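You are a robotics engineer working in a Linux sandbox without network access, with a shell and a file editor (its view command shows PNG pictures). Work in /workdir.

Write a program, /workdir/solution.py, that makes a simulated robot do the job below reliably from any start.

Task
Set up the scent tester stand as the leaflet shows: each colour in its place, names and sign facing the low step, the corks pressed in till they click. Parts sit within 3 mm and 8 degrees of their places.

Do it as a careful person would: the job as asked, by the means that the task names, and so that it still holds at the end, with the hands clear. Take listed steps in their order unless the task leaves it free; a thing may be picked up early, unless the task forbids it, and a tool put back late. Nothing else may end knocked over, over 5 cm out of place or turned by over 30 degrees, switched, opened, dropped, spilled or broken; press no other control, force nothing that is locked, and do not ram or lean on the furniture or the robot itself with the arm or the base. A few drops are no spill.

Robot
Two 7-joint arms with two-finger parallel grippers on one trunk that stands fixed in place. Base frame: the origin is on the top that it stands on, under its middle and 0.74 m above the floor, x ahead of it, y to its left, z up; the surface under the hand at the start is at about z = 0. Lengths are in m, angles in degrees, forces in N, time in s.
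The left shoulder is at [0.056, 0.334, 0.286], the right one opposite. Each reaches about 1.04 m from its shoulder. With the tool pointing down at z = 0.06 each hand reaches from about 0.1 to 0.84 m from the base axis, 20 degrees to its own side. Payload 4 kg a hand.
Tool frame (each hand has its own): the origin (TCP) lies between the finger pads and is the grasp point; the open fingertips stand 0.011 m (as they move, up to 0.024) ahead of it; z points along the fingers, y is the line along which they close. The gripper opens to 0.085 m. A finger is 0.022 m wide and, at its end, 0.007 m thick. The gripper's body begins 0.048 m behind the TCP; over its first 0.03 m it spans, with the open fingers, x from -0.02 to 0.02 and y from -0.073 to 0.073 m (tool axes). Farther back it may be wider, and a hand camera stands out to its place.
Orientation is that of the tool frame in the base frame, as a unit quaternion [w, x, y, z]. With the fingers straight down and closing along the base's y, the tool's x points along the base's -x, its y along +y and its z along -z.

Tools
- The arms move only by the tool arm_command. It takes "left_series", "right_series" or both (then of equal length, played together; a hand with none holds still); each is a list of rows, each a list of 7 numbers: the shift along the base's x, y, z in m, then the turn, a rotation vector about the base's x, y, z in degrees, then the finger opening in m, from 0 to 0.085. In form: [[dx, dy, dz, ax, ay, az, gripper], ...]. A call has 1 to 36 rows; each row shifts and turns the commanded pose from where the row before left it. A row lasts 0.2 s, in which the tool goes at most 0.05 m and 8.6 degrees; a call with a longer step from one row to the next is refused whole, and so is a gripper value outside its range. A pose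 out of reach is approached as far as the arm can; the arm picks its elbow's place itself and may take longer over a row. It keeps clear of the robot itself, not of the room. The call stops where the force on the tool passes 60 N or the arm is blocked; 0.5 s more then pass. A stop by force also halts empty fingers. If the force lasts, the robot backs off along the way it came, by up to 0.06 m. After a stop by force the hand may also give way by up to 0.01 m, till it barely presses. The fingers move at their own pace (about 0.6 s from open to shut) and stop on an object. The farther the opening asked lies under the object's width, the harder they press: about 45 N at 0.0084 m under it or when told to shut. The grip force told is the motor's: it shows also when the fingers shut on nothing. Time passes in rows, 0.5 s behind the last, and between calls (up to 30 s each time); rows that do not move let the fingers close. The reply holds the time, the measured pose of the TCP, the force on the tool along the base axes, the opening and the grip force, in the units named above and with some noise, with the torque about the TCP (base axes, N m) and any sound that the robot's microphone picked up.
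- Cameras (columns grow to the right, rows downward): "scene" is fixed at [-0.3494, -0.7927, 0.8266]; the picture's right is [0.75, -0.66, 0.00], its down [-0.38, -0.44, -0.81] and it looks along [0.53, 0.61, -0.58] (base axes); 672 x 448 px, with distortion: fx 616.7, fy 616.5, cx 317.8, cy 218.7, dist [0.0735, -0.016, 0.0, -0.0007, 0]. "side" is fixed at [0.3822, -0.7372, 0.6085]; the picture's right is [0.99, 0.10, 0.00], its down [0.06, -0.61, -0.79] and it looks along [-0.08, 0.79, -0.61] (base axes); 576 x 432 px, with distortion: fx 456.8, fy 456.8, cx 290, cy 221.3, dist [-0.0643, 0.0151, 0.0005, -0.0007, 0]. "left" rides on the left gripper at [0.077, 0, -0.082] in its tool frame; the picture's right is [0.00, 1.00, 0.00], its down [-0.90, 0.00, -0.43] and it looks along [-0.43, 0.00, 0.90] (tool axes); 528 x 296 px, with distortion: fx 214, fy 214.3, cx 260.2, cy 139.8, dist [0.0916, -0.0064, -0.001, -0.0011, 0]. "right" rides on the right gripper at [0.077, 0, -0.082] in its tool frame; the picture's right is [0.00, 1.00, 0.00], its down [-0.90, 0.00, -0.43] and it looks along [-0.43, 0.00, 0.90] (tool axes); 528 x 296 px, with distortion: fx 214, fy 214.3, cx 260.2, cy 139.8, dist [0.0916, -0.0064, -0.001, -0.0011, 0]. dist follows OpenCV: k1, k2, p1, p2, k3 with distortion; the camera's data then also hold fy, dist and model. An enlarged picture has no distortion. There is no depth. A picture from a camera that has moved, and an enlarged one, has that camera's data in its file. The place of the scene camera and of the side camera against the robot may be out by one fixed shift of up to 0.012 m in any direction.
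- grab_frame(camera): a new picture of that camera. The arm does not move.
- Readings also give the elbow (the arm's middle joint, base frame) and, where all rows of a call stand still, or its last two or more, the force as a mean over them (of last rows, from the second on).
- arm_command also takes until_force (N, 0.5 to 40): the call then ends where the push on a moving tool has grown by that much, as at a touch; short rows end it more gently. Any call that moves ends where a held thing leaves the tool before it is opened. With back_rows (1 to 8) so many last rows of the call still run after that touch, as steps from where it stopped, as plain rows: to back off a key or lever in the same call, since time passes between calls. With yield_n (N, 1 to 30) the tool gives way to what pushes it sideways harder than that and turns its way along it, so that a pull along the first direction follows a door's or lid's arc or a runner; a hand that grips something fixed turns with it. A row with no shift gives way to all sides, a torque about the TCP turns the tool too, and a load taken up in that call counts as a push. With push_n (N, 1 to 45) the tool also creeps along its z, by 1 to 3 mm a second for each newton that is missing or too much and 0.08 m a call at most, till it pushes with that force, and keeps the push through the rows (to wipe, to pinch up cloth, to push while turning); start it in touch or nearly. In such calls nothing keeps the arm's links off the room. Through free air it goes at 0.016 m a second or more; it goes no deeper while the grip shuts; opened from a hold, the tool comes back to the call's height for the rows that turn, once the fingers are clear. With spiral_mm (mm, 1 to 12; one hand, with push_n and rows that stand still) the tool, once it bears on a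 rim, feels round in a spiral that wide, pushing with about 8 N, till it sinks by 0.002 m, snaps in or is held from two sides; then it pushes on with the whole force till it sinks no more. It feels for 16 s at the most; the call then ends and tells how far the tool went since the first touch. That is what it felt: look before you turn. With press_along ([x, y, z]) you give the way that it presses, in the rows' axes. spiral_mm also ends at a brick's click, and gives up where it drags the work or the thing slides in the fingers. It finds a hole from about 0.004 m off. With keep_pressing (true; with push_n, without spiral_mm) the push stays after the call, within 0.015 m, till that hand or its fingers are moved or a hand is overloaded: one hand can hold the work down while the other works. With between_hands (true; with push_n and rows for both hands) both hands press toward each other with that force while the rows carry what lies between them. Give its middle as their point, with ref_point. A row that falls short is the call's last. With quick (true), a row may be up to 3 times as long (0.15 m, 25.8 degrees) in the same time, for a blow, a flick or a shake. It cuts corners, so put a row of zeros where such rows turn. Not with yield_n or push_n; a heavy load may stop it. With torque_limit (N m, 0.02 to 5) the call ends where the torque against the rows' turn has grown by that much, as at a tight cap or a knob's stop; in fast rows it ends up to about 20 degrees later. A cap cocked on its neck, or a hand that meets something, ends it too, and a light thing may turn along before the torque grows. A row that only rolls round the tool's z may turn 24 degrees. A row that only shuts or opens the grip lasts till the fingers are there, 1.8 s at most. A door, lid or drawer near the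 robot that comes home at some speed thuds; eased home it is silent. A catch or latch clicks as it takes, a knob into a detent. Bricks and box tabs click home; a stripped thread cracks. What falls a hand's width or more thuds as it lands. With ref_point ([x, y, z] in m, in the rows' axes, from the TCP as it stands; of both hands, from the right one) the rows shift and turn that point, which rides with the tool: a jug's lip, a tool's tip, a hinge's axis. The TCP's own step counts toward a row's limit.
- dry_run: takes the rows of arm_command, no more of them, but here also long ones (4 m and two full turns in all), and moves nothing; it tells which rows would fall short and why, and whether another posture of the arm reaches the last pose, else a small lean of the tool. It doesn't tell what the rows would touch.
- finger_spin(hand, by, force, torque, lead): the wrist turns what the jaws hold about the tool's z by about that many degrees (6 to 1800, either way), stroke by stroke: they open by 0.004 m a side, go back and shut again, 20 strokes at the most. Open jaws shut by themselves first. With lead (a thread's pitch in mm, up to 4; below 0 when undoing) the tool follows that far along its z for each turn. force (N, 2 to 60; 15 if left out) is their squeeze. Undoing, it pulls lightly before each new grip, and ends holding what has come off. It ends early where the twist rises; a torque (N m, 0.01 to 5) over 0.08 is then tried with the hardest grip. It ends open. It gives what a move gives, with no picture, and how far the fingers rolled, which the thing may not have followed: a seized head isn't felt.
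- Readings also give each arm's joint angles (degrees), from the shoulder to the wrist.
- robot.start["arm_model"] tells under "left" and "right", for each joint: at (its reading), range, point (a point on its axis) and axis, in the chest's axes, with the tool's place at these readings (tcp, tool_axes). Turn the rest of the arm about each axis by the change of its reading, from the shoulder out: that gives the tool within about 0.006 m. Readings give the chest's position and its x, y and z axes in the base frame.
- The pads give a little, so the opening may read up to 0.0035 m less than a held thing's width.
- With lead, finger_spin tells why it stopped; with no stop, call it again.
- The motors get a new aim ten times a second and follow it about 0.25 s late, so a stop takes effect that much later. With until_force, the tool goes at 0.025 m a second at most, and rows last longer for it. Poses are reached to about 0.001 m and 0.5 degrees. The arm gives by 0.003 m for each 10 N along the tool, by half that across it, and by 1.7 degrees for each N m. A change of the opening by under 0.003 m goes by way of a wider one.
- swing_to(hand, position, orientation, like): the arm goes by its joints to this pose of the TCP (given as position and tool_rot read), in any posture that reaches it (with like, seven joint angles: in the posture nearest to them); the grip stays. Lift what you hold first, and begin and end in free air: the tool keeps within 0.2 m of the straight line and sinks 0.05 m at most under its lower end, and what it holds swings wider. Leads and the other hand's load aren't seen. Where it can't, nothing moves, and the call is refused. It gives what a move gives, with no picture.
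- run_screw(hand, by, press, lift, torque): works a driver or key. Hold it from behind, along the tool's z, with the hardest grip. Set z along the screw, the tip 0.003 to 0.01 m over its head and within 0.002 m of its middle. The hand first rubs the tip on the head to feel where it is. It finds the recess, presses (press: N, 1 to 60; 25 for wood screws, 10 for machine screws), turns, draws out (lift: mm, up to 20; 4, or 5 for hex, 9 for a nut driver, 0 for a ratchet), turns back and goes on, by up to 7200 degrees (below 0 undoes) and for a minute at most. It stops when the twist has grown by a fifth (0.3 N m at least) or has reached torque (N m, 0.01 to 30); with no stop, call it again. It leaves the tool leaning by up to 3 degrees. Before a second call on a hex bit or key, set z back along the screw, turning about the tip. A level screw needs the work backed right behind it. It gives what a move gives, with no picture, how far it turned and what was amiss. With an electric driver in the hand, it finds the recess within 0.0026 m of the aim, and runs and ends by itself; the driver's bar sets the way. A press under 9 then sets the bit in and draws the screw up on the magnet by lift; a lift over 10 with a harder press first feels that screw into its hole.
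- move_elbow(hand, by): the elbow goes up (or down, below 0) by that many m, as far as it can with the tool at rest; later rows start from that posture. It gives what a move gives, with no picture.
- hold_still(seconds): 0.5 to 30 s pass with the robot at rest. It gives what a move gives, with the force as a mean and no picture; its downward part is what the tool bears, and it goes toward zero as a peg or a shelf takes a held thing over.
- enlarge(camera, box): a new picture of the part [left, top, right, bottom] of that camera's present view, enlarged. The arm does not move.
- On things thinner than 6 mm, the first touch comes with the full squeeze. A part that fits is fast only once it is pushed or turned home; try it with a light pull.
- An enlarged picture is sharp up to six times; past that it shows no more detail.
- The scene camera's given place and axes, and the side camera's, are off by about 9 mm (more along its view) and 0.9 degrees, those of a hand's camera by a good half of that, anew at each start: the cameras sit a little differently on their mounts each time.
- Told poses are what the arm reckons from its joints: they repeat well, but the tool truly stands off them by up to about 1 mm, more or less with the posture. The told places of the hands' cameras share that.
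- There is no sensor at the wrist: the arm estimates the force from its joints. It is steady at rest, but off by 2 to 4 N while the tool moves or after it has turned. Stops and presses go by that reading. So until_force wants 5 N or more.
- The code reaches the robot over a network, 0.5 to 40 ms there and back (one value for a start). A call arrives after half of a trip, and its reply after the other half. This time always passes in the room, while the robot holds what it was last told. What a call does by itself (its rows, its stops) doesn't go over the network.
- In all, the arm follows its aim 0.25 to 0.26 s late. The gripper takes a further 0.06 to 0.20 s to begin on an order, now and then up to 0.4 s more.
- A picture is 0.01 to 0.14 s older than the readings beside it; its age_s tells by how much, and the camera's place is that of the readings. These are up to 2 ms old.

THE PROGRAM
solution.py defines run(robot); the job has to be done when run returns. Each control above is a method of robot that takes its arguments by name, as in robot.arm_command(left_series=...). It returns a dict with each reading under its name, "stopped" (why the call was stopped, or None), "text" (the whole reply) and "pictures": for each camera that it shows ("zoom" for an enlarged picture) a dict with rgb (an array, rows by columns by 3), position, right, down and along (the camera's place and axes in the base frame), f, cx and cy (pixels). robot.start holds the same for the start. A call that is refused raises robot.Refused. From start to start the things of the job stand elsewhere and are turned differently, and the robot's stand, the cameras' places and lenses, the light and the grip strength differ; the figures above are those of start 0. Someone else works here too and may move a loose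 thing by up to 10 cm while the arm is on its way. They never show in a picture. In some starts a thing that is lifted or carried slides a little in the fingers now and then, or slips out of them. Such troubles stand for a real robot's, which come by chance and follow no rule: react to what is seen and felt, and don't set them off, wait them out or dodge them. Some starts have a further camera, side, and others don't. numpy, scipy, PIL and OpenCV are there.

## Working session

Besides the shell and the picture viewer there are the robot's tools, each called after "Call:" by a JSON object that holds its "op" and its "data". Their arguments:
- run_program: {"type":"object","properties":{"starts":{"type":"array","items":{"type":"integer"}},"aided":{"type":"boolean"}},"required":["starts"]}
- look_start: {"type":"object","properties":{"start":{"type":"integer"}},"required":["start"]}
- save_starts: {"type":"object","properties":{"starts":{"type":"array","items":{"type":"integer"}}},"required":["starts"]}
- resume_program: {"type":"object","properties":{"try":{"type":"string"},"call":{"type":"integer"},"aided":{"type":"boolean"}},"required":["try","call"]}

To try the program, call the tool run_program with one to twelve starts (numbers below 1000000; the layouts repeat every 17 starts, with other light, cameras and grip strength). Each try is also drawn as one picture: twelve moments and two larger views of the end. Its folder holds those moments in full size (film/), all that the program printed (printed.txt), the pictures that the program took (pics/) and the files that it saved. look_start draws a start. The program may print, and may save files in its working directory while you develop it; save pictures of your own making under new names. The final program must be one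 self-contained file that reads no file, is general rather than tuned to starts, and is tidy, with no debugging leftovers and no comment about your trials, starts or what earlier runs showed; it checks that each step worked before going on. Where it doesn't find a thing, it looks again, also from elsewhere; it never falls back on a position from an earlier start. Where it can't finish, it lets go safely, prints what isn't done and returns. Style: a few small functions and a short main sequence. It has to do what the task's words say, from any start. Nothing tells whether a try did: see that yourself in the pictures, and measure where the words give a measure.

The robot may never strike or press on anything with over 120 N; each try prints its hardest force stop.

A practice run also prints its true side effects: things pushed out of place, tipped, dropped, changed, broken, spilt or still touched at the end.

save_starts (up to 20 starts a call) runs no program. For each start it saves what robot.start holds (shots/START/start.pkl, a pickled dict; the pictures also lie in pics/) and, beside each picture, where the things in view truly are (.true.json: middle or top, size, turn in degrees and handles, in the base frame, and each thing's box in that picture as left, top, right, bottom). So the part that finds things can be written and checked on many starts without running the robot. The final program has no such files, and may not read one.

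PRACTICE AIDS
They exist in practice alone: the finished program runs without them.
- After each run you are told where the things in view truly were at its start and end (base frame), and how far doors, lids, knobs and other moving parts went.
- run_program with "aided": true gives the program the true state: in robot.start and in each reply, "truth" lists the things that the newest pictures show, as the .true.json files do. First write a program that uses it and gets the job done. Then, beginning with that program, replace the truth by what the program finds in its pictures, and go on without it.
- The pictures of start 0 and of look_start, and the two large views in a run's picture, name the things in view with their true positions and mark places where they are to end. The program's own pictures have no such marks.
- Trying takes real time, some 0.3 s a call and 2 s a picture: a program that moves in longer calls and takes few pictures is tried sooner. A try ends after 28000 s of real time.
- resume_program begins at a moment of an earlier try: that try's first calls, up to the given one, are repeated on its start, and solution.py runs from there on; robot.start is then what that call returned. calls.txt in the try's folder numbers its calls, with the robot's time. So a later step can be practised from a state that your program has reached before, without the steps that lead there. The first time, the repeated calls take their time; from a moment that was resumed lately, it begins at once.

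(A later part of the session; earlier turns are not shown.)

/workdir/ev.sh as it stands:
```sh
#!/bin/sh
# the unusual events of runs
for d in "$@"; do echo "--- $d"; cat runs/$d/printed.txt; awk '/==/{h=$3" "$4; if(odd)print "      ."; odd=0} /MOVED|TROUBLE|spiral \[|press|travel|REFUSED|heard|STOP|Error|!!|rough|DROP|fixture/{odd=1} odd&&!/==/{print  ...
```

```bash
cd /workdir; W=170 ./ev.sh 014_start0 | grep -v "refit\|travel room" | head -90
```

```text
--- 014_start0
Stopped, as stopped in row 4 (right hand): the force on the tool changed by as much as was asked; the commanded pose now lies on the row's line, as far along as the tool got. Not done: black plaque, purple plaque, red jar, blue jar, green jar, yellow jar, black jar, purple jar, red cork, blue cork, green cork, yellow cork, black cork, purple cork, the sign, the shaker
plaque red: 66 MOVED red plq [0.326, 0.266, 0.084] -106.0 1 -> [0.332, 0.187, 0.122] -89.0 17
plaque red: 66 DROP 0.6 [325.2 181.2 149.9 124.19 124.19 26.3 ]
plaque red: 67 MOVED red plq [0.332, 0.187, 0.122] -89.0 17 -> [0.269, 0.275, 0.003] -141.0 90
plaque red: 67 #67 arm_com r t=135.3 p=[0.3252, 0.1816, 0.1501] F=[-1.0, -0.2, -0.4] w=0.0853 g=0.0 {'heard': 'thud'}
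plaque red: 68 TROUBLE the fingers are empty ([0.269, 0.275, 0.003], -141.0, 90)
plaque red: 87 rough [268.93 275.18 2.5 -86.15 -30.69 30.69] 309 0.61 | T [-0.1 0.2 -0.5] tilt 90/90 yaw 39/-141.0
plaque red: 100 close [ 268.89 275.47 2.5 -36.67 105.07 -105.07] 376 0.79 next [(342, 1)]
plaque red: 100 inks [None, 41.9, None, 3.7]
plaque red: 100 settled [ 268.89 275.47 2.5 -36.67 105.07 -105.07] | T [-0.1 0.5 -0.5] tilt 90/90 yaw -142/-141.0
plaque red: 100 plan right 32.3 grip [ 0. -21.77 12.27 -100.84 100.84 41.77] w 0.044 tilt 45 goal seat
plaque red: 107 confirm [ 0.31 0. 0.4 -0. -0.2 -0. ] 0.83 | T [-0.1 -0. -0.5] tilt 90/90 yaw -141/-141.0
plaque red: 111 MOVED red plq [0.269, 0.276, 0.003] -141.0 90 -> [0.268, 0.275, 0.063] -141.0 90
plaque red: 112 MOVED red plq [0.268, 0.275, 0.063] -141.0 90 -> [0.304, -0.105, 0.122] -142.0 45
plaque red: 118 in hand [-0.81 0.33 0.47 0. -0.63 0. ] 0.78 | T [ 2.3 -0.4 0.3] tilt 1/1 yaw -90/-90.0
plaque red: 120 stop 9.9 []
plaque red: 121 #121 arm_com r {'push_n': 10, 'spiral_mm': 2.5, 'press_along': [0, 0, -1]} t=288.1 p=[0.3265, 0.1219, 0.0691] F=[0.1, -0.8, -0.8] w=0.044 g=44.7 STOP it s
plaque red: 121 spiral [2.2 0.2 3.8] []
plaque red: 143 close [346.89 123.44 53.7 0. -0. 89.99] 256 0.51 next [(256, 0), (232, 1), (129, 9), (123, 90), (104, 90)]
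plaque red: 143 inks [28.9, 3.8, 4.7, 4.4]
plaque red: 143 settled [346.89 123.44 53.7 0. 0. -90.01] | T [-0.1 -0.6 0.7] tilt 0/0 yaw -90/-90.0
 .
plaque blue: 154 DROP 0.6 [373.9 168.6 150.2 123.56 124.62 7.38]
plaque blue: 155 MOVED blue plq [0.377, 0.169, 0.121] -90.0 6 -> [0.349, 0.192, 0.003] -113.0 90
plaque blue: 156 TROUBLE the fingers are empty ([0.349, 0.192, 0.003], -113.0, 90)
plaque blue: 171 rough [349.05 192.44 2.5 -78.58 -52.22 52.22] 285 0.58 | T [ 0. 0.4 -0.5] tilt 90/90 yaw 67/-113.0
plaque blue: 186 close [349.45 191.94 2.5 -78.62 -52.14 52.14] 270 0.58 next [(249, 1), (87, 90), (19, 90)]
plaque blue: 186 inks [None, 6.7, None, 6.5]
plaque blue: 186 settled [349.45 191.94 2.5 56.89 -85.78 -85.78] unread | T [ 0.5 -0.1 -0.5] tilt 90/90 yaw -113/-113.0
plaque blue: 186 plan right 86.1 grip [ 5. 21.63 -0. 0. 127.28 -127.28] w 0.034 tilt 0 goal [220. 280. 2.5 90. 0. 0. ]
plaque blue: 193 confirm [ 0.94 0. 0.39 -0. 0.09 -0. ] 0.72 | T [-0.3 -0.8 -0.5] tilt 90/90 yaw -113/-113.0
plaque blue: 197 MOVED blue plq [0.349, 0.192, 0.003] -113.0 90 -> [0.349, 0.192, 0.063] -113.0 90
plaque blue: 198 MOVED blue plq [0.349, 0.192, 0.063] -113.0 90 -> [0.219, 0.281, 0.063] 0.0 90
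plaque blue: 199 MOVED blue plq [0.219, 0.281, 0.063] 0.0 90 -> [0.22, 0.28, 0.037] 0.0 90
plaque blue: 201 in hand [-2.26 -0.54 3.63 0. -2.64 0. ] 0.73 | T [ 3.3 -0.7 -4.4] tilt 90/90 yaw 0/0.0
plaque blue: 202 MOVED blue plq [0.219, 0.28, 0.038] 0.0 90 -> [0.218, 0.282, 0.029] 0.0 90
plaque blue: 203 MOVED blue plq [0.218, 0.282, 0.029] 0.0 90 -> [0.218, 0.281, 0.004] 0.0 90
plaque blue: 203 stop -2.8 []
plaque blue: 222 close [ 217.39 281.47 2.5 -0.01 127.28 -127.28] 363 0.75 next [(327, 1)]
plaque blue: 222 inks [None, None, 3.9, 3.8]
plaque blue: 222 settled [217.39 281.47 2.5 90. 0. 0. ] unread | T [-0.6 0.5 -0.5] tilt 90/90 yaw 0/0.0
plaque blue: 222 plan right 29.9 grip [ -0. 20.08 20.76 107.28 107.28 -33.83] w 0.044 tilt 55 goal seat
plaque blue: 230 confirm [ 0.35 0. 1.14 -0. 0.07 -0. ] 0.82 | T [-0.3 -0.7 -0.5] tilt 90/90 yaw 0/0.0
plaque blue: 234 MOVED blue plq [0.218, 0.281, 0.003] 0.0 90 -> [0.218, 0.281, 0.063] 0.0 90
plaque blue: 235 MOVED blue plq [0.218, 0.281, 0.063] 0.0 90 -> [0.22, 0.281, 0.103] 0.0 90
plaque blue: 236 MOVED blue plq [0.22, 0.281, 0.103] 0.0 90 -> [0.325, -0.298, 0.162] -107.0 32
plaque blue: 243 in hand [-5.7 -0.23 7.45 0. 11.57 0. ] 0.53 | T [-6.1 -0.6 -0.8] tilt 12/3 yaw -89/-89.0
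plaque blue: 244 MOVED blue plq [0.345, 0.061, 0.086] -89.0 3 -> [0.353, 0.061, 0.075] -90.0 15
plaque blue: 245 MOVED blue plq [0.353, 0.061, 0.075] -90.0 15 -> [0.351, 0.061, 0.057] -90.0 20
plaque blue: 245 stop 3.8 []
plaque blue: 246 #246 arm_com r {'push_n': 10, 'spiral_mm': 2.5, 'press_along': [0, 0, -1]} t=612.8 p=[0.3844, 0.0611, 0.0698] F=[0.5, 0.2, -0.1] w=0.0 g=36.2 STOP the he
plaque blue: 246 TROUBLE the fingers are empty ([0.346, 0.061, 0.053], -90.0, 7)
plaque blue: 248 #248 arm_com r {'until_force': 15} t=617.8 p=[0.4393, 0.0608, 0.1222] F=[0.1, 0.7, 0.7] w=0.0555 g=0.0 {'right hand out of reach, approached as far as th
plaque blue: 261 rough [343.84 60.19 52.85 -0. -0. -89.17] 165 0.34 | T [-2.2 -0.8 -0.2] tilt 0/7 yaw -89/-90.0
plaque blue: 274 close [346.74 60.12 53.61 120.74 122.24 12.03] 195 0.44 next [(157, 11), (152, 14), (99, 90), (60, 11), (40, 128)]
plaque blue: 274 inks [47.2, 2.6, 1.4, 33.3]
plaque blue: 274 settled [346.74 60.12 53.61 8.87 -8.61 -88.99] | T [ 0.7 -0.9 0.6] tilt 11/7 yaw -89/-90.0
plaque blue: 274 plan right 4.8 grip [ -0. -0. 29.09 0. 180. 0. ] w 0.005 tilt 11 goal seat
plaque blue: 280 confirm [-0.04 -1.29 0. -4.34 -0.03 -0.39] 0.62 | T [-0.7 -1.2 0.4] tilt 7/7 yaw -90/-90.0
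plaque blue: 290 stop 0.6 []
plaque blue: 296 confirm [-0.1 0.02 0. -0.4 -0. 0.22] 0.66 | T [ 0.3 -1.2 0. ] tilt 0/0 yaw -90/-90.0
 .
plaque black: 307 MOVED black plq [0.343, 0.324, 0.084] -106.0 0 -> [0.292, 0.29, 0.003] -118.0 90
plaque black: 307 #307 swing_t r t=759.5 p=[0.2955, 0.178, 0.1197] F=[0.0, -0.3, -0.3] w=0.0 g=35.7 STOP the held thing left the tool 
plaque black: 307 TROUBLE the fingers are empty ([0.292, 0.29, 0.003], -118.0, 90)
plaque black: 325 rough [292.01 289.81 2.5 80.04 48.88 48.88] 169 0.37 | T [ 0. -0.2 -0.5] tilt 90/90 yaw 63/-118.0
plaque black: 338 close [292.24 290.18 2.5 -80.2 -48.5 48.5 ] 302 0.6 next [(270, 0)]
plaque black: 338 inks [3.5, None, None, 3.5]
plaque black: 338 settled [292.24 290.18 2.5 53.89 -89.12 -89.12] unread | T [ 0.2 0.2 -0.5] tilt 90/90 yaw -118/-118.0
plaque black: 338 plan right 170.9 grip [ -0. 21.77 -12.27 35.18 -35.18 84.92] w 0.044 tilt 45 goal [220. 400. 2.5 0. 127.28 127.28]
plaque black: 346 confirm [ 0.38 0. -0.35 -0. 0.14 -0. ] 0.46 | T [ 0.4 -0.3 -0.5] tilt 90/90 yaw -118/-118.0
plaque black: 347 MOVED tester sign [0.449, 0.294, 0.051] -106.0 0 -> [0.443, 0.296, 0.051] -106.0 8
plaque black: 348 TROUBLE the force on the tool changed by as much as was asked; the commanded pose now lies on the row's line, as far along as the tool got ([0.292, 0.29
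plaque black: 367 rough [291.85 290.22 2.5 54.27 -88.71 -88.71] 174 0.34 | T [-0.2 0.2 -0.5] tilt 90/90 yaw -117/-117.0
plaque black: 380 close [291.66 290.37 2.5 -54.09 88.91 -88.91] 268 0.53 next [(237, 0)]
plaque black: 380 inks [None, None, 3.6, 3.8]
plaque black: 380 settled [291.66 290.37 2.5 54.09 -88.91 -88.91] unread | T [-0.3 0.4 -0.5] tilt 90/90 yaw -117/-117.0
plaque black: 380 plan right 174.1 grip [ -0. 21.77 -12.27 35.18 -35.18 84.92] w 0.044 tilt 45 goal [220. 400. 2.5 0. 127.28 127.28]
plaque black: 388 confirm [ 0.6 0. -1.06 -0. 0.3 0. ] 0.27 | T [ 0.3 -0.6 -0.5] tilt 90/90 yaw -117/-117.0
plaque black: 405 rough [291.64 290.08 2.5 -54.13 88.87 -88.87] 164 0.33 | T [-0.4 0.1 -0.5] tilt 90/90 yaw -117/-117.0
plaque black: 418 close [291.86 289.8 2.5 -54.01 89. -89. ] 262 0.52 next [(255, 3)]
plaque black: 418 inks [None, None, 4.0, 3.5]
plaque black: 418 settled [291.86 289.8 2.5 54.01 -89. -89. ] unread | T [-0.1 -0.2 -0.5] tilt 90/90 yaw -117/-117.0
plaque black: 418 plan right 176.6 grip [ -0. 21.77 -12.27 35.18 -35.18 84.92] w 0.044 tilt 45 goal [220. 400. 2.5 0. 127.28 127.28]
plaque black: 426 confirm [ 0.07 0. -0.79 -0. 0.39 0. ] 0.32 | T [ 0.5 -0.6 -0.5] tilt 90/90 yaw -117/-117.0
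plaque black: 428 TROUBLE the force on the tool changed by as much as was asked; the commanded pose now lies on the row's line, as far along as the tool got ([0.291, 0.29
plaque black: 447 rough [291. 290.13 2.5 79.61 49.89 49.89] 174 0.35 | T [-0. 0.1 -0.5] tilt 90/90 yaw 64/-116.0
plaque black: 460 close [291.17 290.28 2.5 -79.82 -49.42 49.42] 253 0.5 next [(229, 1)]
plaque black: 460 inks [None, None, 3.9, 3.5]
```

```bash
cd /workdir && W=170 ./ev.sh 014_start9 | grep -v "refit\|travel room" | head -24; W=170 ./ev.sh 014_start16 | grep -v "refit\|travel room" | head -60
```

```text
--- 014_start9
Stopped, as no hand can get at it. Not done: red plaque, blue plaque, green plaque, yellow plaque, black plaque, purple plaque, red jar, blue jar, green jar, yellow jar, black jar, purple jar, red cork, blue cork, green cork, yellow cork, black cork, purple cork, the sign, the shaker
plaque red: 66 DROP 0.0 [ 367.2 237.3 112.7 -153.1 87.13 -7.94]
plaque red: 67 MOVED red plq [0.37, 0.238, 0.084] -59.0 7 -> [0.34, 0.221, 0.003] -15.0 90
plaque red: 68 TROUBLE the fingers are empty ([0.34, 0.221, 0.003], -15.0, 90)
plaque red: 86 rough [339.61 220.86 0.4 16.02 119.09 119.09] 331 0.66 | T [-0.4 -0.1 -2.6] tilt 90/90 yaw 165/-15.0
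plaque red: 99 close [339.68 221.2 2.5 -89.45 11.63 -11.63] 348 0.69 next [(317, 1)]
plaque red: 99 inks [None, 28.7, None, 3.1]
plaque red: 99 settled [339.68 221.2 2.5 -89.45 11.63 -11.63] | T [-0.3 0.2 -0.5] tilt 90/90 yaw -15/-15.0
plaque red: 99 TROUBLE no hand can get at it ([0.34, 0.221, 0.003], -15.0, 90)
plaque red: 114 rough [339.69 221.22 0.98 89.49 -11.26 -11.26] 313 0.62 | T [-0.3 0.2 -2. ] tilt 90/90 yaw -14/-15.0
plaque red: 127 close [339.76 221.28 2.5 89.46 -11.52 -11.52] 352 0.7 next [(314, 1)]
plaque red: 127 inks [27.9, 3.1, None, None]
plaque red: 127 settled [339.76 221.28 2.5 -89.46 11.52 -11.52] | T [-0.2 0.3 -0.5] tilt 90/90 yaw -15/-15.0
plaque red: 127 TROUBLE no hand can get at it ([0.34, 0.221, 0.003], -15.0, 90)
plaque red: 142 rough [339.84 221.15 0.83 89.47 -11.41 -11.41] 315 0.62 | T [-0.2 0.2 -2.2] tilt 90/90 yaw -15/-15.0
plaque red: 155 close [339.58 221.22 2.5 89.46 -11.6 -11.6 ] 348 0.69 next [(314, 1)]
plaque red: 155 inks [28.0, 3.1, None, None]
plaque red: 155 settled [339.58 221.22 2.5 -89.46 11.6 -11.6 ] | T [-0.4 0.2 -0.5] tilt 90/90 yaw -15/-15.0
plaque red: 155 TROUBLE no hand can get at it ([0.34, 0.221, 0.003], -15.0, 90)
plaque red: 170 rough [339.52 221.03 2.5 -89.47 11.42 -11.42] 313 0.62 | T [-0.5 0. -0.5] tilt 90/90 yaw -15/-15.0
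plaque red: 183 close [339.6 220.95 2.5 89.47 -11.5 -11.5 ] 350 0.7 next [(315, 1)]
plaque red: 183 inks [27.9, 3.1, None, None]
plaque red: 183 settled [339.6 220.95 2.5 -89.47 11.5 -11.5 ] | T [-0.4 -0.1 -0.5] tilt 90/90 yaw -15/-15.0
--- 014_start16
Stopped, as it does not go in. Not done: red plaque, blue plaque, green plaque, yellow plaque, black plaque, purple plaque, red jar, blue jar, green jar, yellow jar, black jar, purple jar, red cork, blue cork, green cork, yellow cork, black cork, purple cork, the sign, the shaker
plaque red: 68 MOVED red plq [0.353, 0.379, 0.023] -92.0 1 -> [0.353, 0.38, 0.028] -91.0 15
plaque red: 68 #68 arm_com l t=139.9 p=[0.353, 0.3782, 0.1009] F=[-1.1, 1.4, -0.1] w=0.0 g=35.0 STOP the held thing left the tool 
plaque red: 68 TROUBLE the fingers are empty ([0.353, 0.38, 0.028], -91.0, 15)
plaque red: 83 rough [ 356.07 379.24 25.73 -129.43 -121.43 -15.08] 182 0.4 | T [ 3.1 -0.8 -2.3] tilt 170/15 yaw 87/-91.0
plaque red: 96 close [354.85 379.06 28.19 8.2 -14.4 88.18] 230 0.51 next [(230, 3), (162, 163), (113, 15), (93, 92), (64, 15)]
plaque red: 96 inks [32.0, 2.6, 4.0, 2.0]
plaque red: 96 settled [354.85 379.06 28.19 14.49 8.25 -90.71] | T [ 1.9 -0.9 0.2] tilt 15/15 yaw -91/-91.0
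plaque red: 96 plan left 3.3 grip [ -2.72 -0. 24.85 0. 168. 0. ] w 0.005 tilt 5 goal seat
plaque red: 102 confirm [ 1.18 -1.18 0.01 -3.83 -0.04 -0.07] 0.78 | T [ 1.2 -0.8 -0.2] tilt 14/15 yaw -91/-91.0
plaque red: 106 MOVED red plq [0.354, 0.38, 0.028] -91.0 15 -> [0.354, 0.38, 0.088] -91.0 15
plaque red: 107 MOVED red plq [0.354, 0.38, 0.088] -91.0 15 -> [0.333, 0.34, 0.116] -92.0 19
plaque red: 107 DROP 0.3 [ 333.9 335.3 140.4 -124.23 -122.14 -4.19]
plaque red: 108 MOVED red plq [0.333, 0.34, 0.116] -92.0 19 -> [0.307, 0.483, 0.003] 81.0 90
plaque red: 108 #108 arm_com l t=251.1 p=[0.3338, 0.3354, 0.1403] F=[-0.6, -0.2, 0.1] w=0.0852 g=0.0 {'heard': 'thud'}
plaque red: 109 TROUBLE the fingers are empty ([0.307, 0.483, 0.003], 81.0, 90)
plaque red: 124 rough [307.02 483.12 2.5 73.16 62.86 62.86] 345 0.71 | T [ 0. 0.1 -0.5] tilt 90/90 yaw 81/81.0
plaque red: 137 close [307.1 483.43 2.5 73.56 62.15 62.15] 315 0.77 next [(285, 2)]
plaque red: 137 inks [2.1, None, None, 2.2]
plaque red: 137 settled [307.1 483.43 2.5 64.46 -76.3 -76.3 ] unread | T [ 0.1 0.4 -0.5] tilt 90/90 yaw -100/81.0
plaque red: 137 plan left 78.5 grip [ -0. 20.41 0. 69.28 -69.28 69.28] w 0.044 tilt 0 goal [140. 80. 2.5 69.28 69.28 69.28]
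plaque red: 141 confirm [-0.15 0. -0.3 -0. 0.74 0. ] 0.76 | T [ 0.4 0.5 -0.5] tilt 90/90 yaw -99/81.0
plaque red: 145 MOVED red plq [0.306, 0.484, 0.003] 82.0 90 -> [0.306, 0.483, 0.063] 82.0 90
plaque red: 146 MOVED red plq [0.306, 0.483, 0.063] 82.0 90 -> [0.319, 0.236, 0.113] -4.0 89
plaque red: 147 MOVED red plq [0.319, 0.236, 0.113] -4.0 89 -> [0.141, 0.08, 0.063] -89.0 90
plaque red: 148 MOVED red plq [0.141, 0.08, 0.063] -89.0 90 -> [0.14, 0.081, 0.037] -89.0 90
plaque red: 150 in hand [-2.11 0.29 3.64 -0. -4.38 -0. ] 0.73 | T [-2.3 -0.7 -3.3] tilt 94/90 yaw 90/-89.0
plaque red: 151 MOVED red plq [0.14, 0.081, 0.037] -89.0 90 -> [0.142, 0.081, 0.028] -89.0 94
plaque red: 152 MOVED red plq [0.142, 0.081, 0.028] -89.0 94 -> [0.143, 0.081, 0.004] -89.0 94
plaque red: 152 stop -2.8 []
plaque red: 153 MOVED red plq [0.143, 0.081, 0.004] -89.0 94 -> [0.143, 0.081, 0.003] -89.0 90
plaque red: 169 close [142.77 80.45 2.5 -69.02 -69.69 69.69] 373 0.74 next [(337, 1)]
plaque red: 169 inks [None, None, 2.8, 3.3]
plaque red: 169 settled [142.77 80.45 2.5 69.02 69.69 69.69] unread | T [-0.2 -0.6 -0.5] tilt 90/90 yaw 91/-89.0
plaque red: 169 plan left 27.1 grip [ -0. 21.77 19.77 100.84 100.84 -41.77] w 0.044 tilt 45 goal seat
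plaque red: 173 confirm [0.33 0. 0.74 0. 0.23 0. ] 0.81 | T [ 0.5 -0.2 -0.5] tilt 90/90 yaw 91/-89.0
plaque red: 177 MOVED red plq [0.142, 0.082, 0.003] -90.0 90 -> [0.143, 0.082, 0.063] -90.0 90
plaque red: 178 MOVED red plq [0.143, 0.082, 0.063] -90.0 90 -> [0.251, 0.135, 0.127] -3.0 119
plaque red: 179 MOVED red plq [0.251, 0.135, 0.127] -3.0 119 -> [0.335, 0.228, 0.112] 88.0 180
plaque red: 180 MOVED red plq [0.335, 0.228, 0.112] 88.0 180 -> [0.335, 0.228, 0.087] 88.0 180
plaque red: 184 in hand [-1.58 -0.26 4.72 0. 2.84 -0. ] 0.68 | T [-5.9 0.7 -1.4] tilt 3/180 yaw -92/88.0
plaque red: 185 MOVED red plq [0.335, 0.228, 0.087] 88.0 180 -> [0.34, 0.227, 0.076] 88.0 177
plaque red: 186 MOVED red plq [0.34, 0.227, 0.076] 88.0 177 -> [0.34, 0.227, 0.063] 88.0 177
plaque red: 186 stop 9.1 []
plaque red: 187 #187 arm_com l {'push_n': 10, 'spiral_mm': 2.5, 'press_along': [0, 0, -1]} t=483.7 p=[0.3604, 0.2284, 0.0824] F=[1.8, 3.7, 8.4] w=0.0441 g=42.4 {'the left
plaque red: 187 spiral [-1.3 2. 8.7] []
plaque red: 189 MOVED red plq [0.339, 0.227, 0.063] 88.0 177 -> [0.334, 0.225, 0.085] 88.0 179
plaque red: 190 MOVED red plq [0.334, 0.225, 0.085] 88.0 179 -> [0.336, 0.228, 0.087] 89.0 180
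plaque red: 194 in hand [-3.09 -0.65 6.34 -0. 2.86 -0. ] 0.68 | T [-7.9 0.8 -1.7] tilt 3/180 yaw -91/89.0
plaque red: 195 MOVED red plq [0.336, 0.228, 0.087] 89.0 180 -> [0.342, 0.227, 0.076] 89.0 177
plaque red: 196 MOVED red plq [0.342, 0.227, 0.076] 89.0 177 -> [0.343, 0.227, 0.063] 89.0 177
plaque red: 196 stop 9.1 []
plaque red: 197 #197 arm_com l {'push_n': 10, 'spiral_mm': 4, 'press_along': [0, 0, -1]} t=510.2 p=[0.3648, 0.2258, 0.0824] F=[1.0, 2.2, 8.1] w=0.0441 g=42.9 {'the left t
plaque red: 197 spiral [ 0.8 -0.2 8.8] []
plaque red: 198 TROUBLE it does not go in ([0.343, 0.227, 0.063], 88.0, 178)
plaque red: 199 MOVED red plq [0.343, 0.227, 0.063] 88.0 178 -> [0.341, 0.226, 0.107] 88.0 178
plaque red: 200 MOVED red plq [0.341, 0.226, 0.107] 88.0 178 -> [0.342, 0.227, 0.11] 88.0 178
plaque red: 201 MOVED red plq [0.342, 0.227, 0.11] 88.0 178 -> [0.143, 0.081, 0.063] -89.0 89
plaque red: 202 MOVED red plq [0.143, 0.081, 0.063] -89.0 89 -> [0.143, 0.081, 0.038] -89.0 89
```

```bash
cd /workdir; ls; wc -l src/*; cat build.sh ev.sh; cat src/a_head.py
```

```text
__pycache__
build.sh
dev
ev.sh
mont.py
pics
runs
shots
solution.py
src
start0
tr.py
  258 src/a_head.py
  269 src/b_vision.py
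  182 src/c_arm.py
  200 src/d_bench.py
  255 src/e_find.py
  191 src/f_job.py
 1355 total
#!/bin/sh
# ./build.sh [hook file]: development build
cd /workdir; cat src/[a-z]_*.py > solution.py
if [ -n "$1" ]; then sed "/^#HOOK/r $1" dev/tail.py >> solution.py; else cat dev/tail.py >> solution.py; fi
python3 -m py_compile solution.py
#!/bin/sh
# the unusual events of runs
for d in "$@"; do echo "--- $d"; cat runs/$d/printed.txt; awk '/==/{h=$3" "$4; if(odd)print "      ."; odd=0} /MOVED|TROUBLE|spiral \[|press|travel|REFUSED|heard|STOP|Error|!!|rough|DROP|fixture/{odd=1} odd&&!/==/{print h": "$0}' runs/$d/log.txt | sed "s/; the commanded pose.*measured one//; s/stopped \(in row [0-9]* \)*([a-z]* hand): //; s/scent tester/jar/; s/name plaque/plq/; s/  */ /g" | cut -c1-${W:-190}; done
"""Sets up the scent tester stand as its leaflet shows. Lengths are in m, angles in degrees.

A pose is a 4 x 4 matrix. A part's own frame lies in its middle, with z up; that of the block
and of the rack lies on the table. The writing on a plate, and the block's low step, face -y.
"""
import contextlib
import functools
import itertools
import re
from collections import namedtuple
from dataclasses import dataclass

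import cv2
import numpy as np
from numpy.linalg import inv, norm
from scipy import fft, ndimage
from scipy.optimize import least_squares, linear_sum_assignment
from scipy.spatial.transform import Rotation

# ---------------------------------------------------------------- geometry

UP = np.array([0.0, 0.0, 1.0])
Shape = namedtuple('Shape', 'length width height round')
Solid = namedtuple('Solid', 'pose shape')


def shift(x=0.0, y=0.0, z=0.0):
    pose = np.eye(4)
    pose[:3, 3] = x, y, z
    return pose


def turn(x=0.0, y=0.0, z=0.0):
    pose = np.eye(4)
    pose[:3, :3] = cv2.Rodrigues(np.radians([x, y, z], dtype=float))[0]
    return pose


def nudge(steps):
    """Changes of pose, each given as three shifts in mm and a rotation vector."""
    steps = np.asarray(steps, float)
    poses = np.zeros(steps.shape[:-1] + (4, 4))
    poses[..., :3, :3] = Rotation.from_rotvec(steps[..., 3:], degrees=True).as_matrix()
    poses[..., :3, 3], poses[..., 3, 3] = steps[..., :3] / 1000, 1
    return poses


def raised(pose, dz):
    return shift(z=dz) @ pose


def apply(pose, points):
    return np.asarray(points) @ pose[:3, :3].T + pose[:3, 3]


def wrap(angle):
    return (angle + 180) % 360 - 180


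def heading(vector):
    return np.degrees(np.arctan2(vector[1], vector[0]))


def angle(a, b):
    return np.degrees(np.arccos(np.clip(a[:3] @ b[:3], -1, 1)))


def gap(a, b):
    return norm(a[:3, 3] - b[:3, 3])


def corners(xs, ys, zs):
    return np.array(list(itertools.product(xs, ys, zs)), float)


def standing(base, length, width, height, is_round=False):
    return Solid(base @ shift(z=height / 2), Shape(length, width, height, is_round))


def hull(solid):
    """Points that span a box or a cylinder."""
    half = np.array(solid.shape[:3]) / 2
    if solid.shape.round:
        return apply(solid.pose, np.vstack([ring(1.035 * half[0], z, count=12)[:, 0] for z in (-half[2], half[2])]))
    return apply(solid.pose, corners(*zip(-half, half)))


def distances(points, solids, most=0.03):
    """Each point's distance to the nearest of the solids, up to `most`; below 0 inside one."""
    least, middle = np.full(len(points), most), points.mean(axis=0)
    span = norm(points - middle, axis=1).max()
    for pose, shape in solids:
        if norm(pose[:3, 3] - middle) < span + most + norm(shape[:3]) / 2:
            out = np.abs((points - pose[:3, 3]) @ pose[:3, :3]).T
            if shape.round:
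                out[0], out[1] = np.hypot(out[0], out[1]), 0
            out -= np.array(shape[:3])[:, None] / 2
            least = np.minimum(least, norm(np.maximum(out, 0), axis=0) + np.minimum(out.max(axis=0), 0))
    return least


# ---------------------------------------------------------------- edge models


def edges(points, along, faces=(UP, UP), rim=0, smooth=0, inward=-0.15):
    """An edge model. For each point it holds the place, the edge's direction, the normals of the two faces
    that meet there, a step into the part's colour, and whether it lies on a hole's rim or a smooth wall."""
    return np.stack(np.broadcast_arrays(points, along, *faces, points * inward, (rim, smooth, 0.0)), axis=1)


def ring(radius, z, x=0.0, y=0.0, count=32, slopes=(90, 90), **options):
    a = (np.arange(count) + 0.5) * 2 * np.pi / count
    out = np.column_stack([np.cos(a), np.sin(a), 0 * a])
    faces = [np.cos(slope) * out + np.sin(slope) * UP for slope in np.radians(slopes)]
    return edges(radius * out + (x, y, z), np.cross(UP, out), faces, **options)


def line(a, b, spacing=0.01, **options):
    way = np.subtract(b, a)
    shares = np.linspace(0, 1, max(3, round(norm(way) / spacing) + 1))[1:-1, None]
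    return edges(a + shares * way, way / norm(way), **options)


def rectangle(width, depth, z, x=0.0, y=0.0, spacing=0.005, rim=0):
    ends = [(x + i * width / 2, y + j * depth / 2, z) for i, j in ((1, -1), (1, 1), (-1, 1), (-1, -1))]
    return np.vstack([line(ends[k - 1], ends[k], spacing, rim=rim) for k in range(4)])


def placed(pose, model):
    moved = model.copy()
    moved[:, :5] = (model[:, :5].reshape(-1, 3) @ pose[:3, :3].T).reshape(-1, 5, 3)
    moved[:, 0] += pose[:3, 3]
    return moved


def visible(model, eyes):
    """Which edge points show from each eye, given in the model's frame."""
    one, other = (eyes @ model[:, k].T > np.sum(model[:, 0] * model[:, k], axis=1) for k in (2, 3))
    return np.where(model[:, 5, 1] > 0, one ^ other, one | other)


def part_edges(kind, spacing):
    half = np.array(SHAPES[kind][:3]) / 2
    if not SHAPES[kind].round:
        return np.vstack([line((a + b - along) * half, (a + b + along) * half, spacing / (1 + 1.5 * along[1]), faces=(a, b))
                          for along, u, v in (np.roll(np.eye(3), k, axis=0) for k in range(3))
                          for a, b in itertools.product((u, -u), (v, -v))])
    count = round(2 * np.pi * half[0] / spacing)
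    (radius, top, _), (_, bottom, _) = RINGS[kind][:2]
    wall = line((radius, 0, bottom), (radius, 0, top), spacing, smooth=1,
                faces=[turn(z=side * 180 / count)[:3, 0] for side in (1, -1)])
    return np.vstack([ring(r, z, count=count, slopes=slopes, inward=-0.15 if r > 0.75 * radius else (0.2, 0.2, -0.03))
                      for r, z, slopes in RINGS[kind]]
                     + [placed(turn(z=360 * k / count), wall) for k in range(count)])


# ---------------------------------------------------------------- the kit

SHAPES = {'plaque': Shape(0.044, 0.005, 0.034, False), 'sign': Shape(0.150, 0.005, 0.090, False),
          'jar': Shape(0.038, 0.038, 0.038, True), 'cork': Shape(0.032, 0.032, 0.019, True),
          'shaker': Shape(0.044, 0.044, 0.048, True)}
# A round part's edges, the wall's two ends first: radius, height and the slopes of the faces' normals.
RINGS = {'jar': [(0.019, 0.0188, (90, 0)), (0.0188, -0.0178, (-90, 0)), (0.0133, 0.019, (90, 90))],
         'cork': [(0.016, 0.0085, (45, 0)), (0.016, -0.0025, (-90, 0)), (0.015, 0.0095, (90, 90)),
                  (0.0125, -0.0095, (-90, -35))],
         'shaker': [(0.022, 0.0202, (90, 0)), (0.022, -0.0234, (-90, 0)), (0.019, 0.024, (90, 90))]}
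FINE = {kind: part_edges(kind, 0.002) for kind in SHAPES}
COARSE = {kind: part_edges(kind, 0.012 if kind == 'sign' else 0.006) for kind in SHAPES}
# The ranges of each colour's hue, vividness and brightness, with the table's colour as white.
COLOURS = {'red': [((-12, 13), (0.35, 1), (0, 2))], 'tan': [((23, 40), (0.3, 0.57), (0, 2))],
           'yellow': [((39, 64), (0.53, 1), (0, 2)), ((52, 74), (0.27, 1), (1, 2))],
           'green': [((82, 145), (0.25, 1), (0, 2))], 'blue': [((205, 250), (0.22, 1), (0, 2))],
           'purple': [((265, 338), (0.25, 1), (0, 2))], 'black': [((0, 360), (0, 0.26), (0, 0.45))],
           'white': [((0, 360), (0, 0.2), (0.7, 2))]}
HIGH, LOW, HOLE, PLUG = 0.046, 0.022, 0.010, 0.007
# The leaflet's plan, in the block's frame: x, the jar's y, the plaque's y and the step's height.
PLAN = {'red': (-0.093, 0.043, 0.003, HIGH), 'blue': (-0.031, 0.043, 0.003, HIGH),
        'green': (0.031, 0.043, 0.003, HIGH), 'yellow': (0.093, 0.043, 0.003, HIGH),
        'black': (-0.078, -0.041, -0.081, LOW), 'purple': (0.078, -0.041, -0.081, LOW)}
SIGN_Y, SHAKER_Y = 0.081, -0.047


def resting(kind, x, y, z):
    return shift(x, y, z + SHAPES[kind].height / 2)


# Each part's seat on the block, in the order of the leaflet's steps.
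SEATS = {**{('plaque', colour): resting('plaque', x, y, z - HOLE) for colour, (x, _, y, z) in PLAN.items()},
         **{('jar', colour): resting('jar', x, y, z - HOLE) for colour, (x, y, _, z) in PLAN.items()},
         **{('cork', colour): resting('cork', x, y, z - HOLE + SHAPES['jar'].height - PLUG)
            for colour, (x, y, _, z) in PLAN.items()},
         ('sign', None): resting('sign', 0, SIGN_Y, HIGH - HOLE),
         ('shaker', None): resting('shaker', 0, SHAKER_Y, LOW - HOLE)}
RACK_SLOTS = [resting('plaque', x, y, 0.006) for y in (-0.055, 0.0) for x in (0.06, 0.0, -0.06)]
RACK_SIGN = resting('sign', 0, 0.055, 0.006)

BLOCK_SOLIDS = [standing(shift(), 0.256, 0.188, LOW), standing(shift(y=0.042), 0.256, 0.104, HIGH)]
RACK_SOLIDS = [standing(shift(), 0.188, 0.143, 0.018)]
# The leaflet, the next kit's leaflet, the wall behind them and the wall on the left.
LEAFLET_SOLIDS = [standing(shift(x) @ turn(x=-30) @ shift(y=0.085), 0.42, 0.17, 0.3) for x in (0, 0.76)] + [
    standing(shift(y=0.285), 2, 0.2, 1), standing(shift(-0.69), 0.2, 2, 1)]

BLOCK_EDGES = np.vstack(
    [ring(0.0196, z, x, y, 24, rim=1) for x, y, _, z in PLAN.values()]
    + [rectangle(0.0452, 0.0059, z, x, y, rim=1) for x, _, y, z in PLAN.values()]
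    + [ring(0.0226, LOW, 0, SHAKER_Y, 24, rim=1), rectangle(0.1512, 0.0059, HIGH, 0, SIGN_Y, 0.008, rim=1),
       rectangle(0.256, 0.104, HIGH, 0, 0.042, 0.01), line((-0.128, -0.094, LOW), (0.128, -0.094, LOW))]
    + [line((x, -0.094, LOW), (x, -0.01, LOW)) for x in (-0.128, 0.128)])
RACK_EDGES = np.vstack(
    [rectangle(0.188, 0.143, 0.018), rectangle(0.1512, 0.0059, 0.018, 0, 0.055, 0.008, rim=1)]
    + [rectangle(0.0452, 0.0059, 0.018, *slot[:2, 3], rim=1) for slot in RACK_SLOTS])
FULL_RACK_EDGES = np.vstack(
    [rectangle(0.188, 0.143, 0.018, spacing=0.01), placed(RACK_SIGN, rectangle(0.15, 0.005, 0.045, spacing=0.01))]
    + [placed(slot, rectangle(0.044, 0.005, 0.017, spacing=0.008)) for slot in RACK_SLOTS])
LEAFLET_LINES = placed(shift(z=0.002) @ turn(x=-30), np.vstack([line((a, 0, z), (b, 0, z)) for a, b, z in (
    (-0.21, 0.21, 0), (0.057, 0.196, 0.0125), (0.057, 0.196, 0.114), (-0.2, 0.2, 0.138))]))
LEAFLET_EDGES = np.vstack([LEAFLET_LINES] + [line((x, 0, 0.002), (x, 0.15, 0.262)) for x in (-0.21, 0.21)])


@dataclass(eq=False)
class Part:
    """A part of the kit. A lost one's pose tells only where to look first; an unread one's print
    has not been seen since it fell. `failed` holds the plans that did not work on it."""
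    kind: str
    colour: str
    pose: np.ndarray
    lost: bool = False
    unread: bool = False
    done: bool = False
    failed: tuple = ()

    @property
    def shape(self):
        return SHAPES[self.kind]

    @property
    def solid(self):
        return Solid(self.pose, self.shape)


@dataclass(eq=False)
class Fixture:
    """The block, the rack or the leaflet, with its edges and its solids in its own frame."""
    edges: np.ndarray
    own_solids: list
    pose: np.ndarray = None
    lost: bool = False

    @property
    def solids(self):
        return [] if self.pose is None else [Solid(self.pose @ pose, shape) for pose, shape in self.own_solids]

    def bears(self, pose):
        return distances(np.array([[*pose[:2, 3], 0.01]]), self.solids)[0] < 0


class Trouble(Exception):
    """A step did not work."""
```

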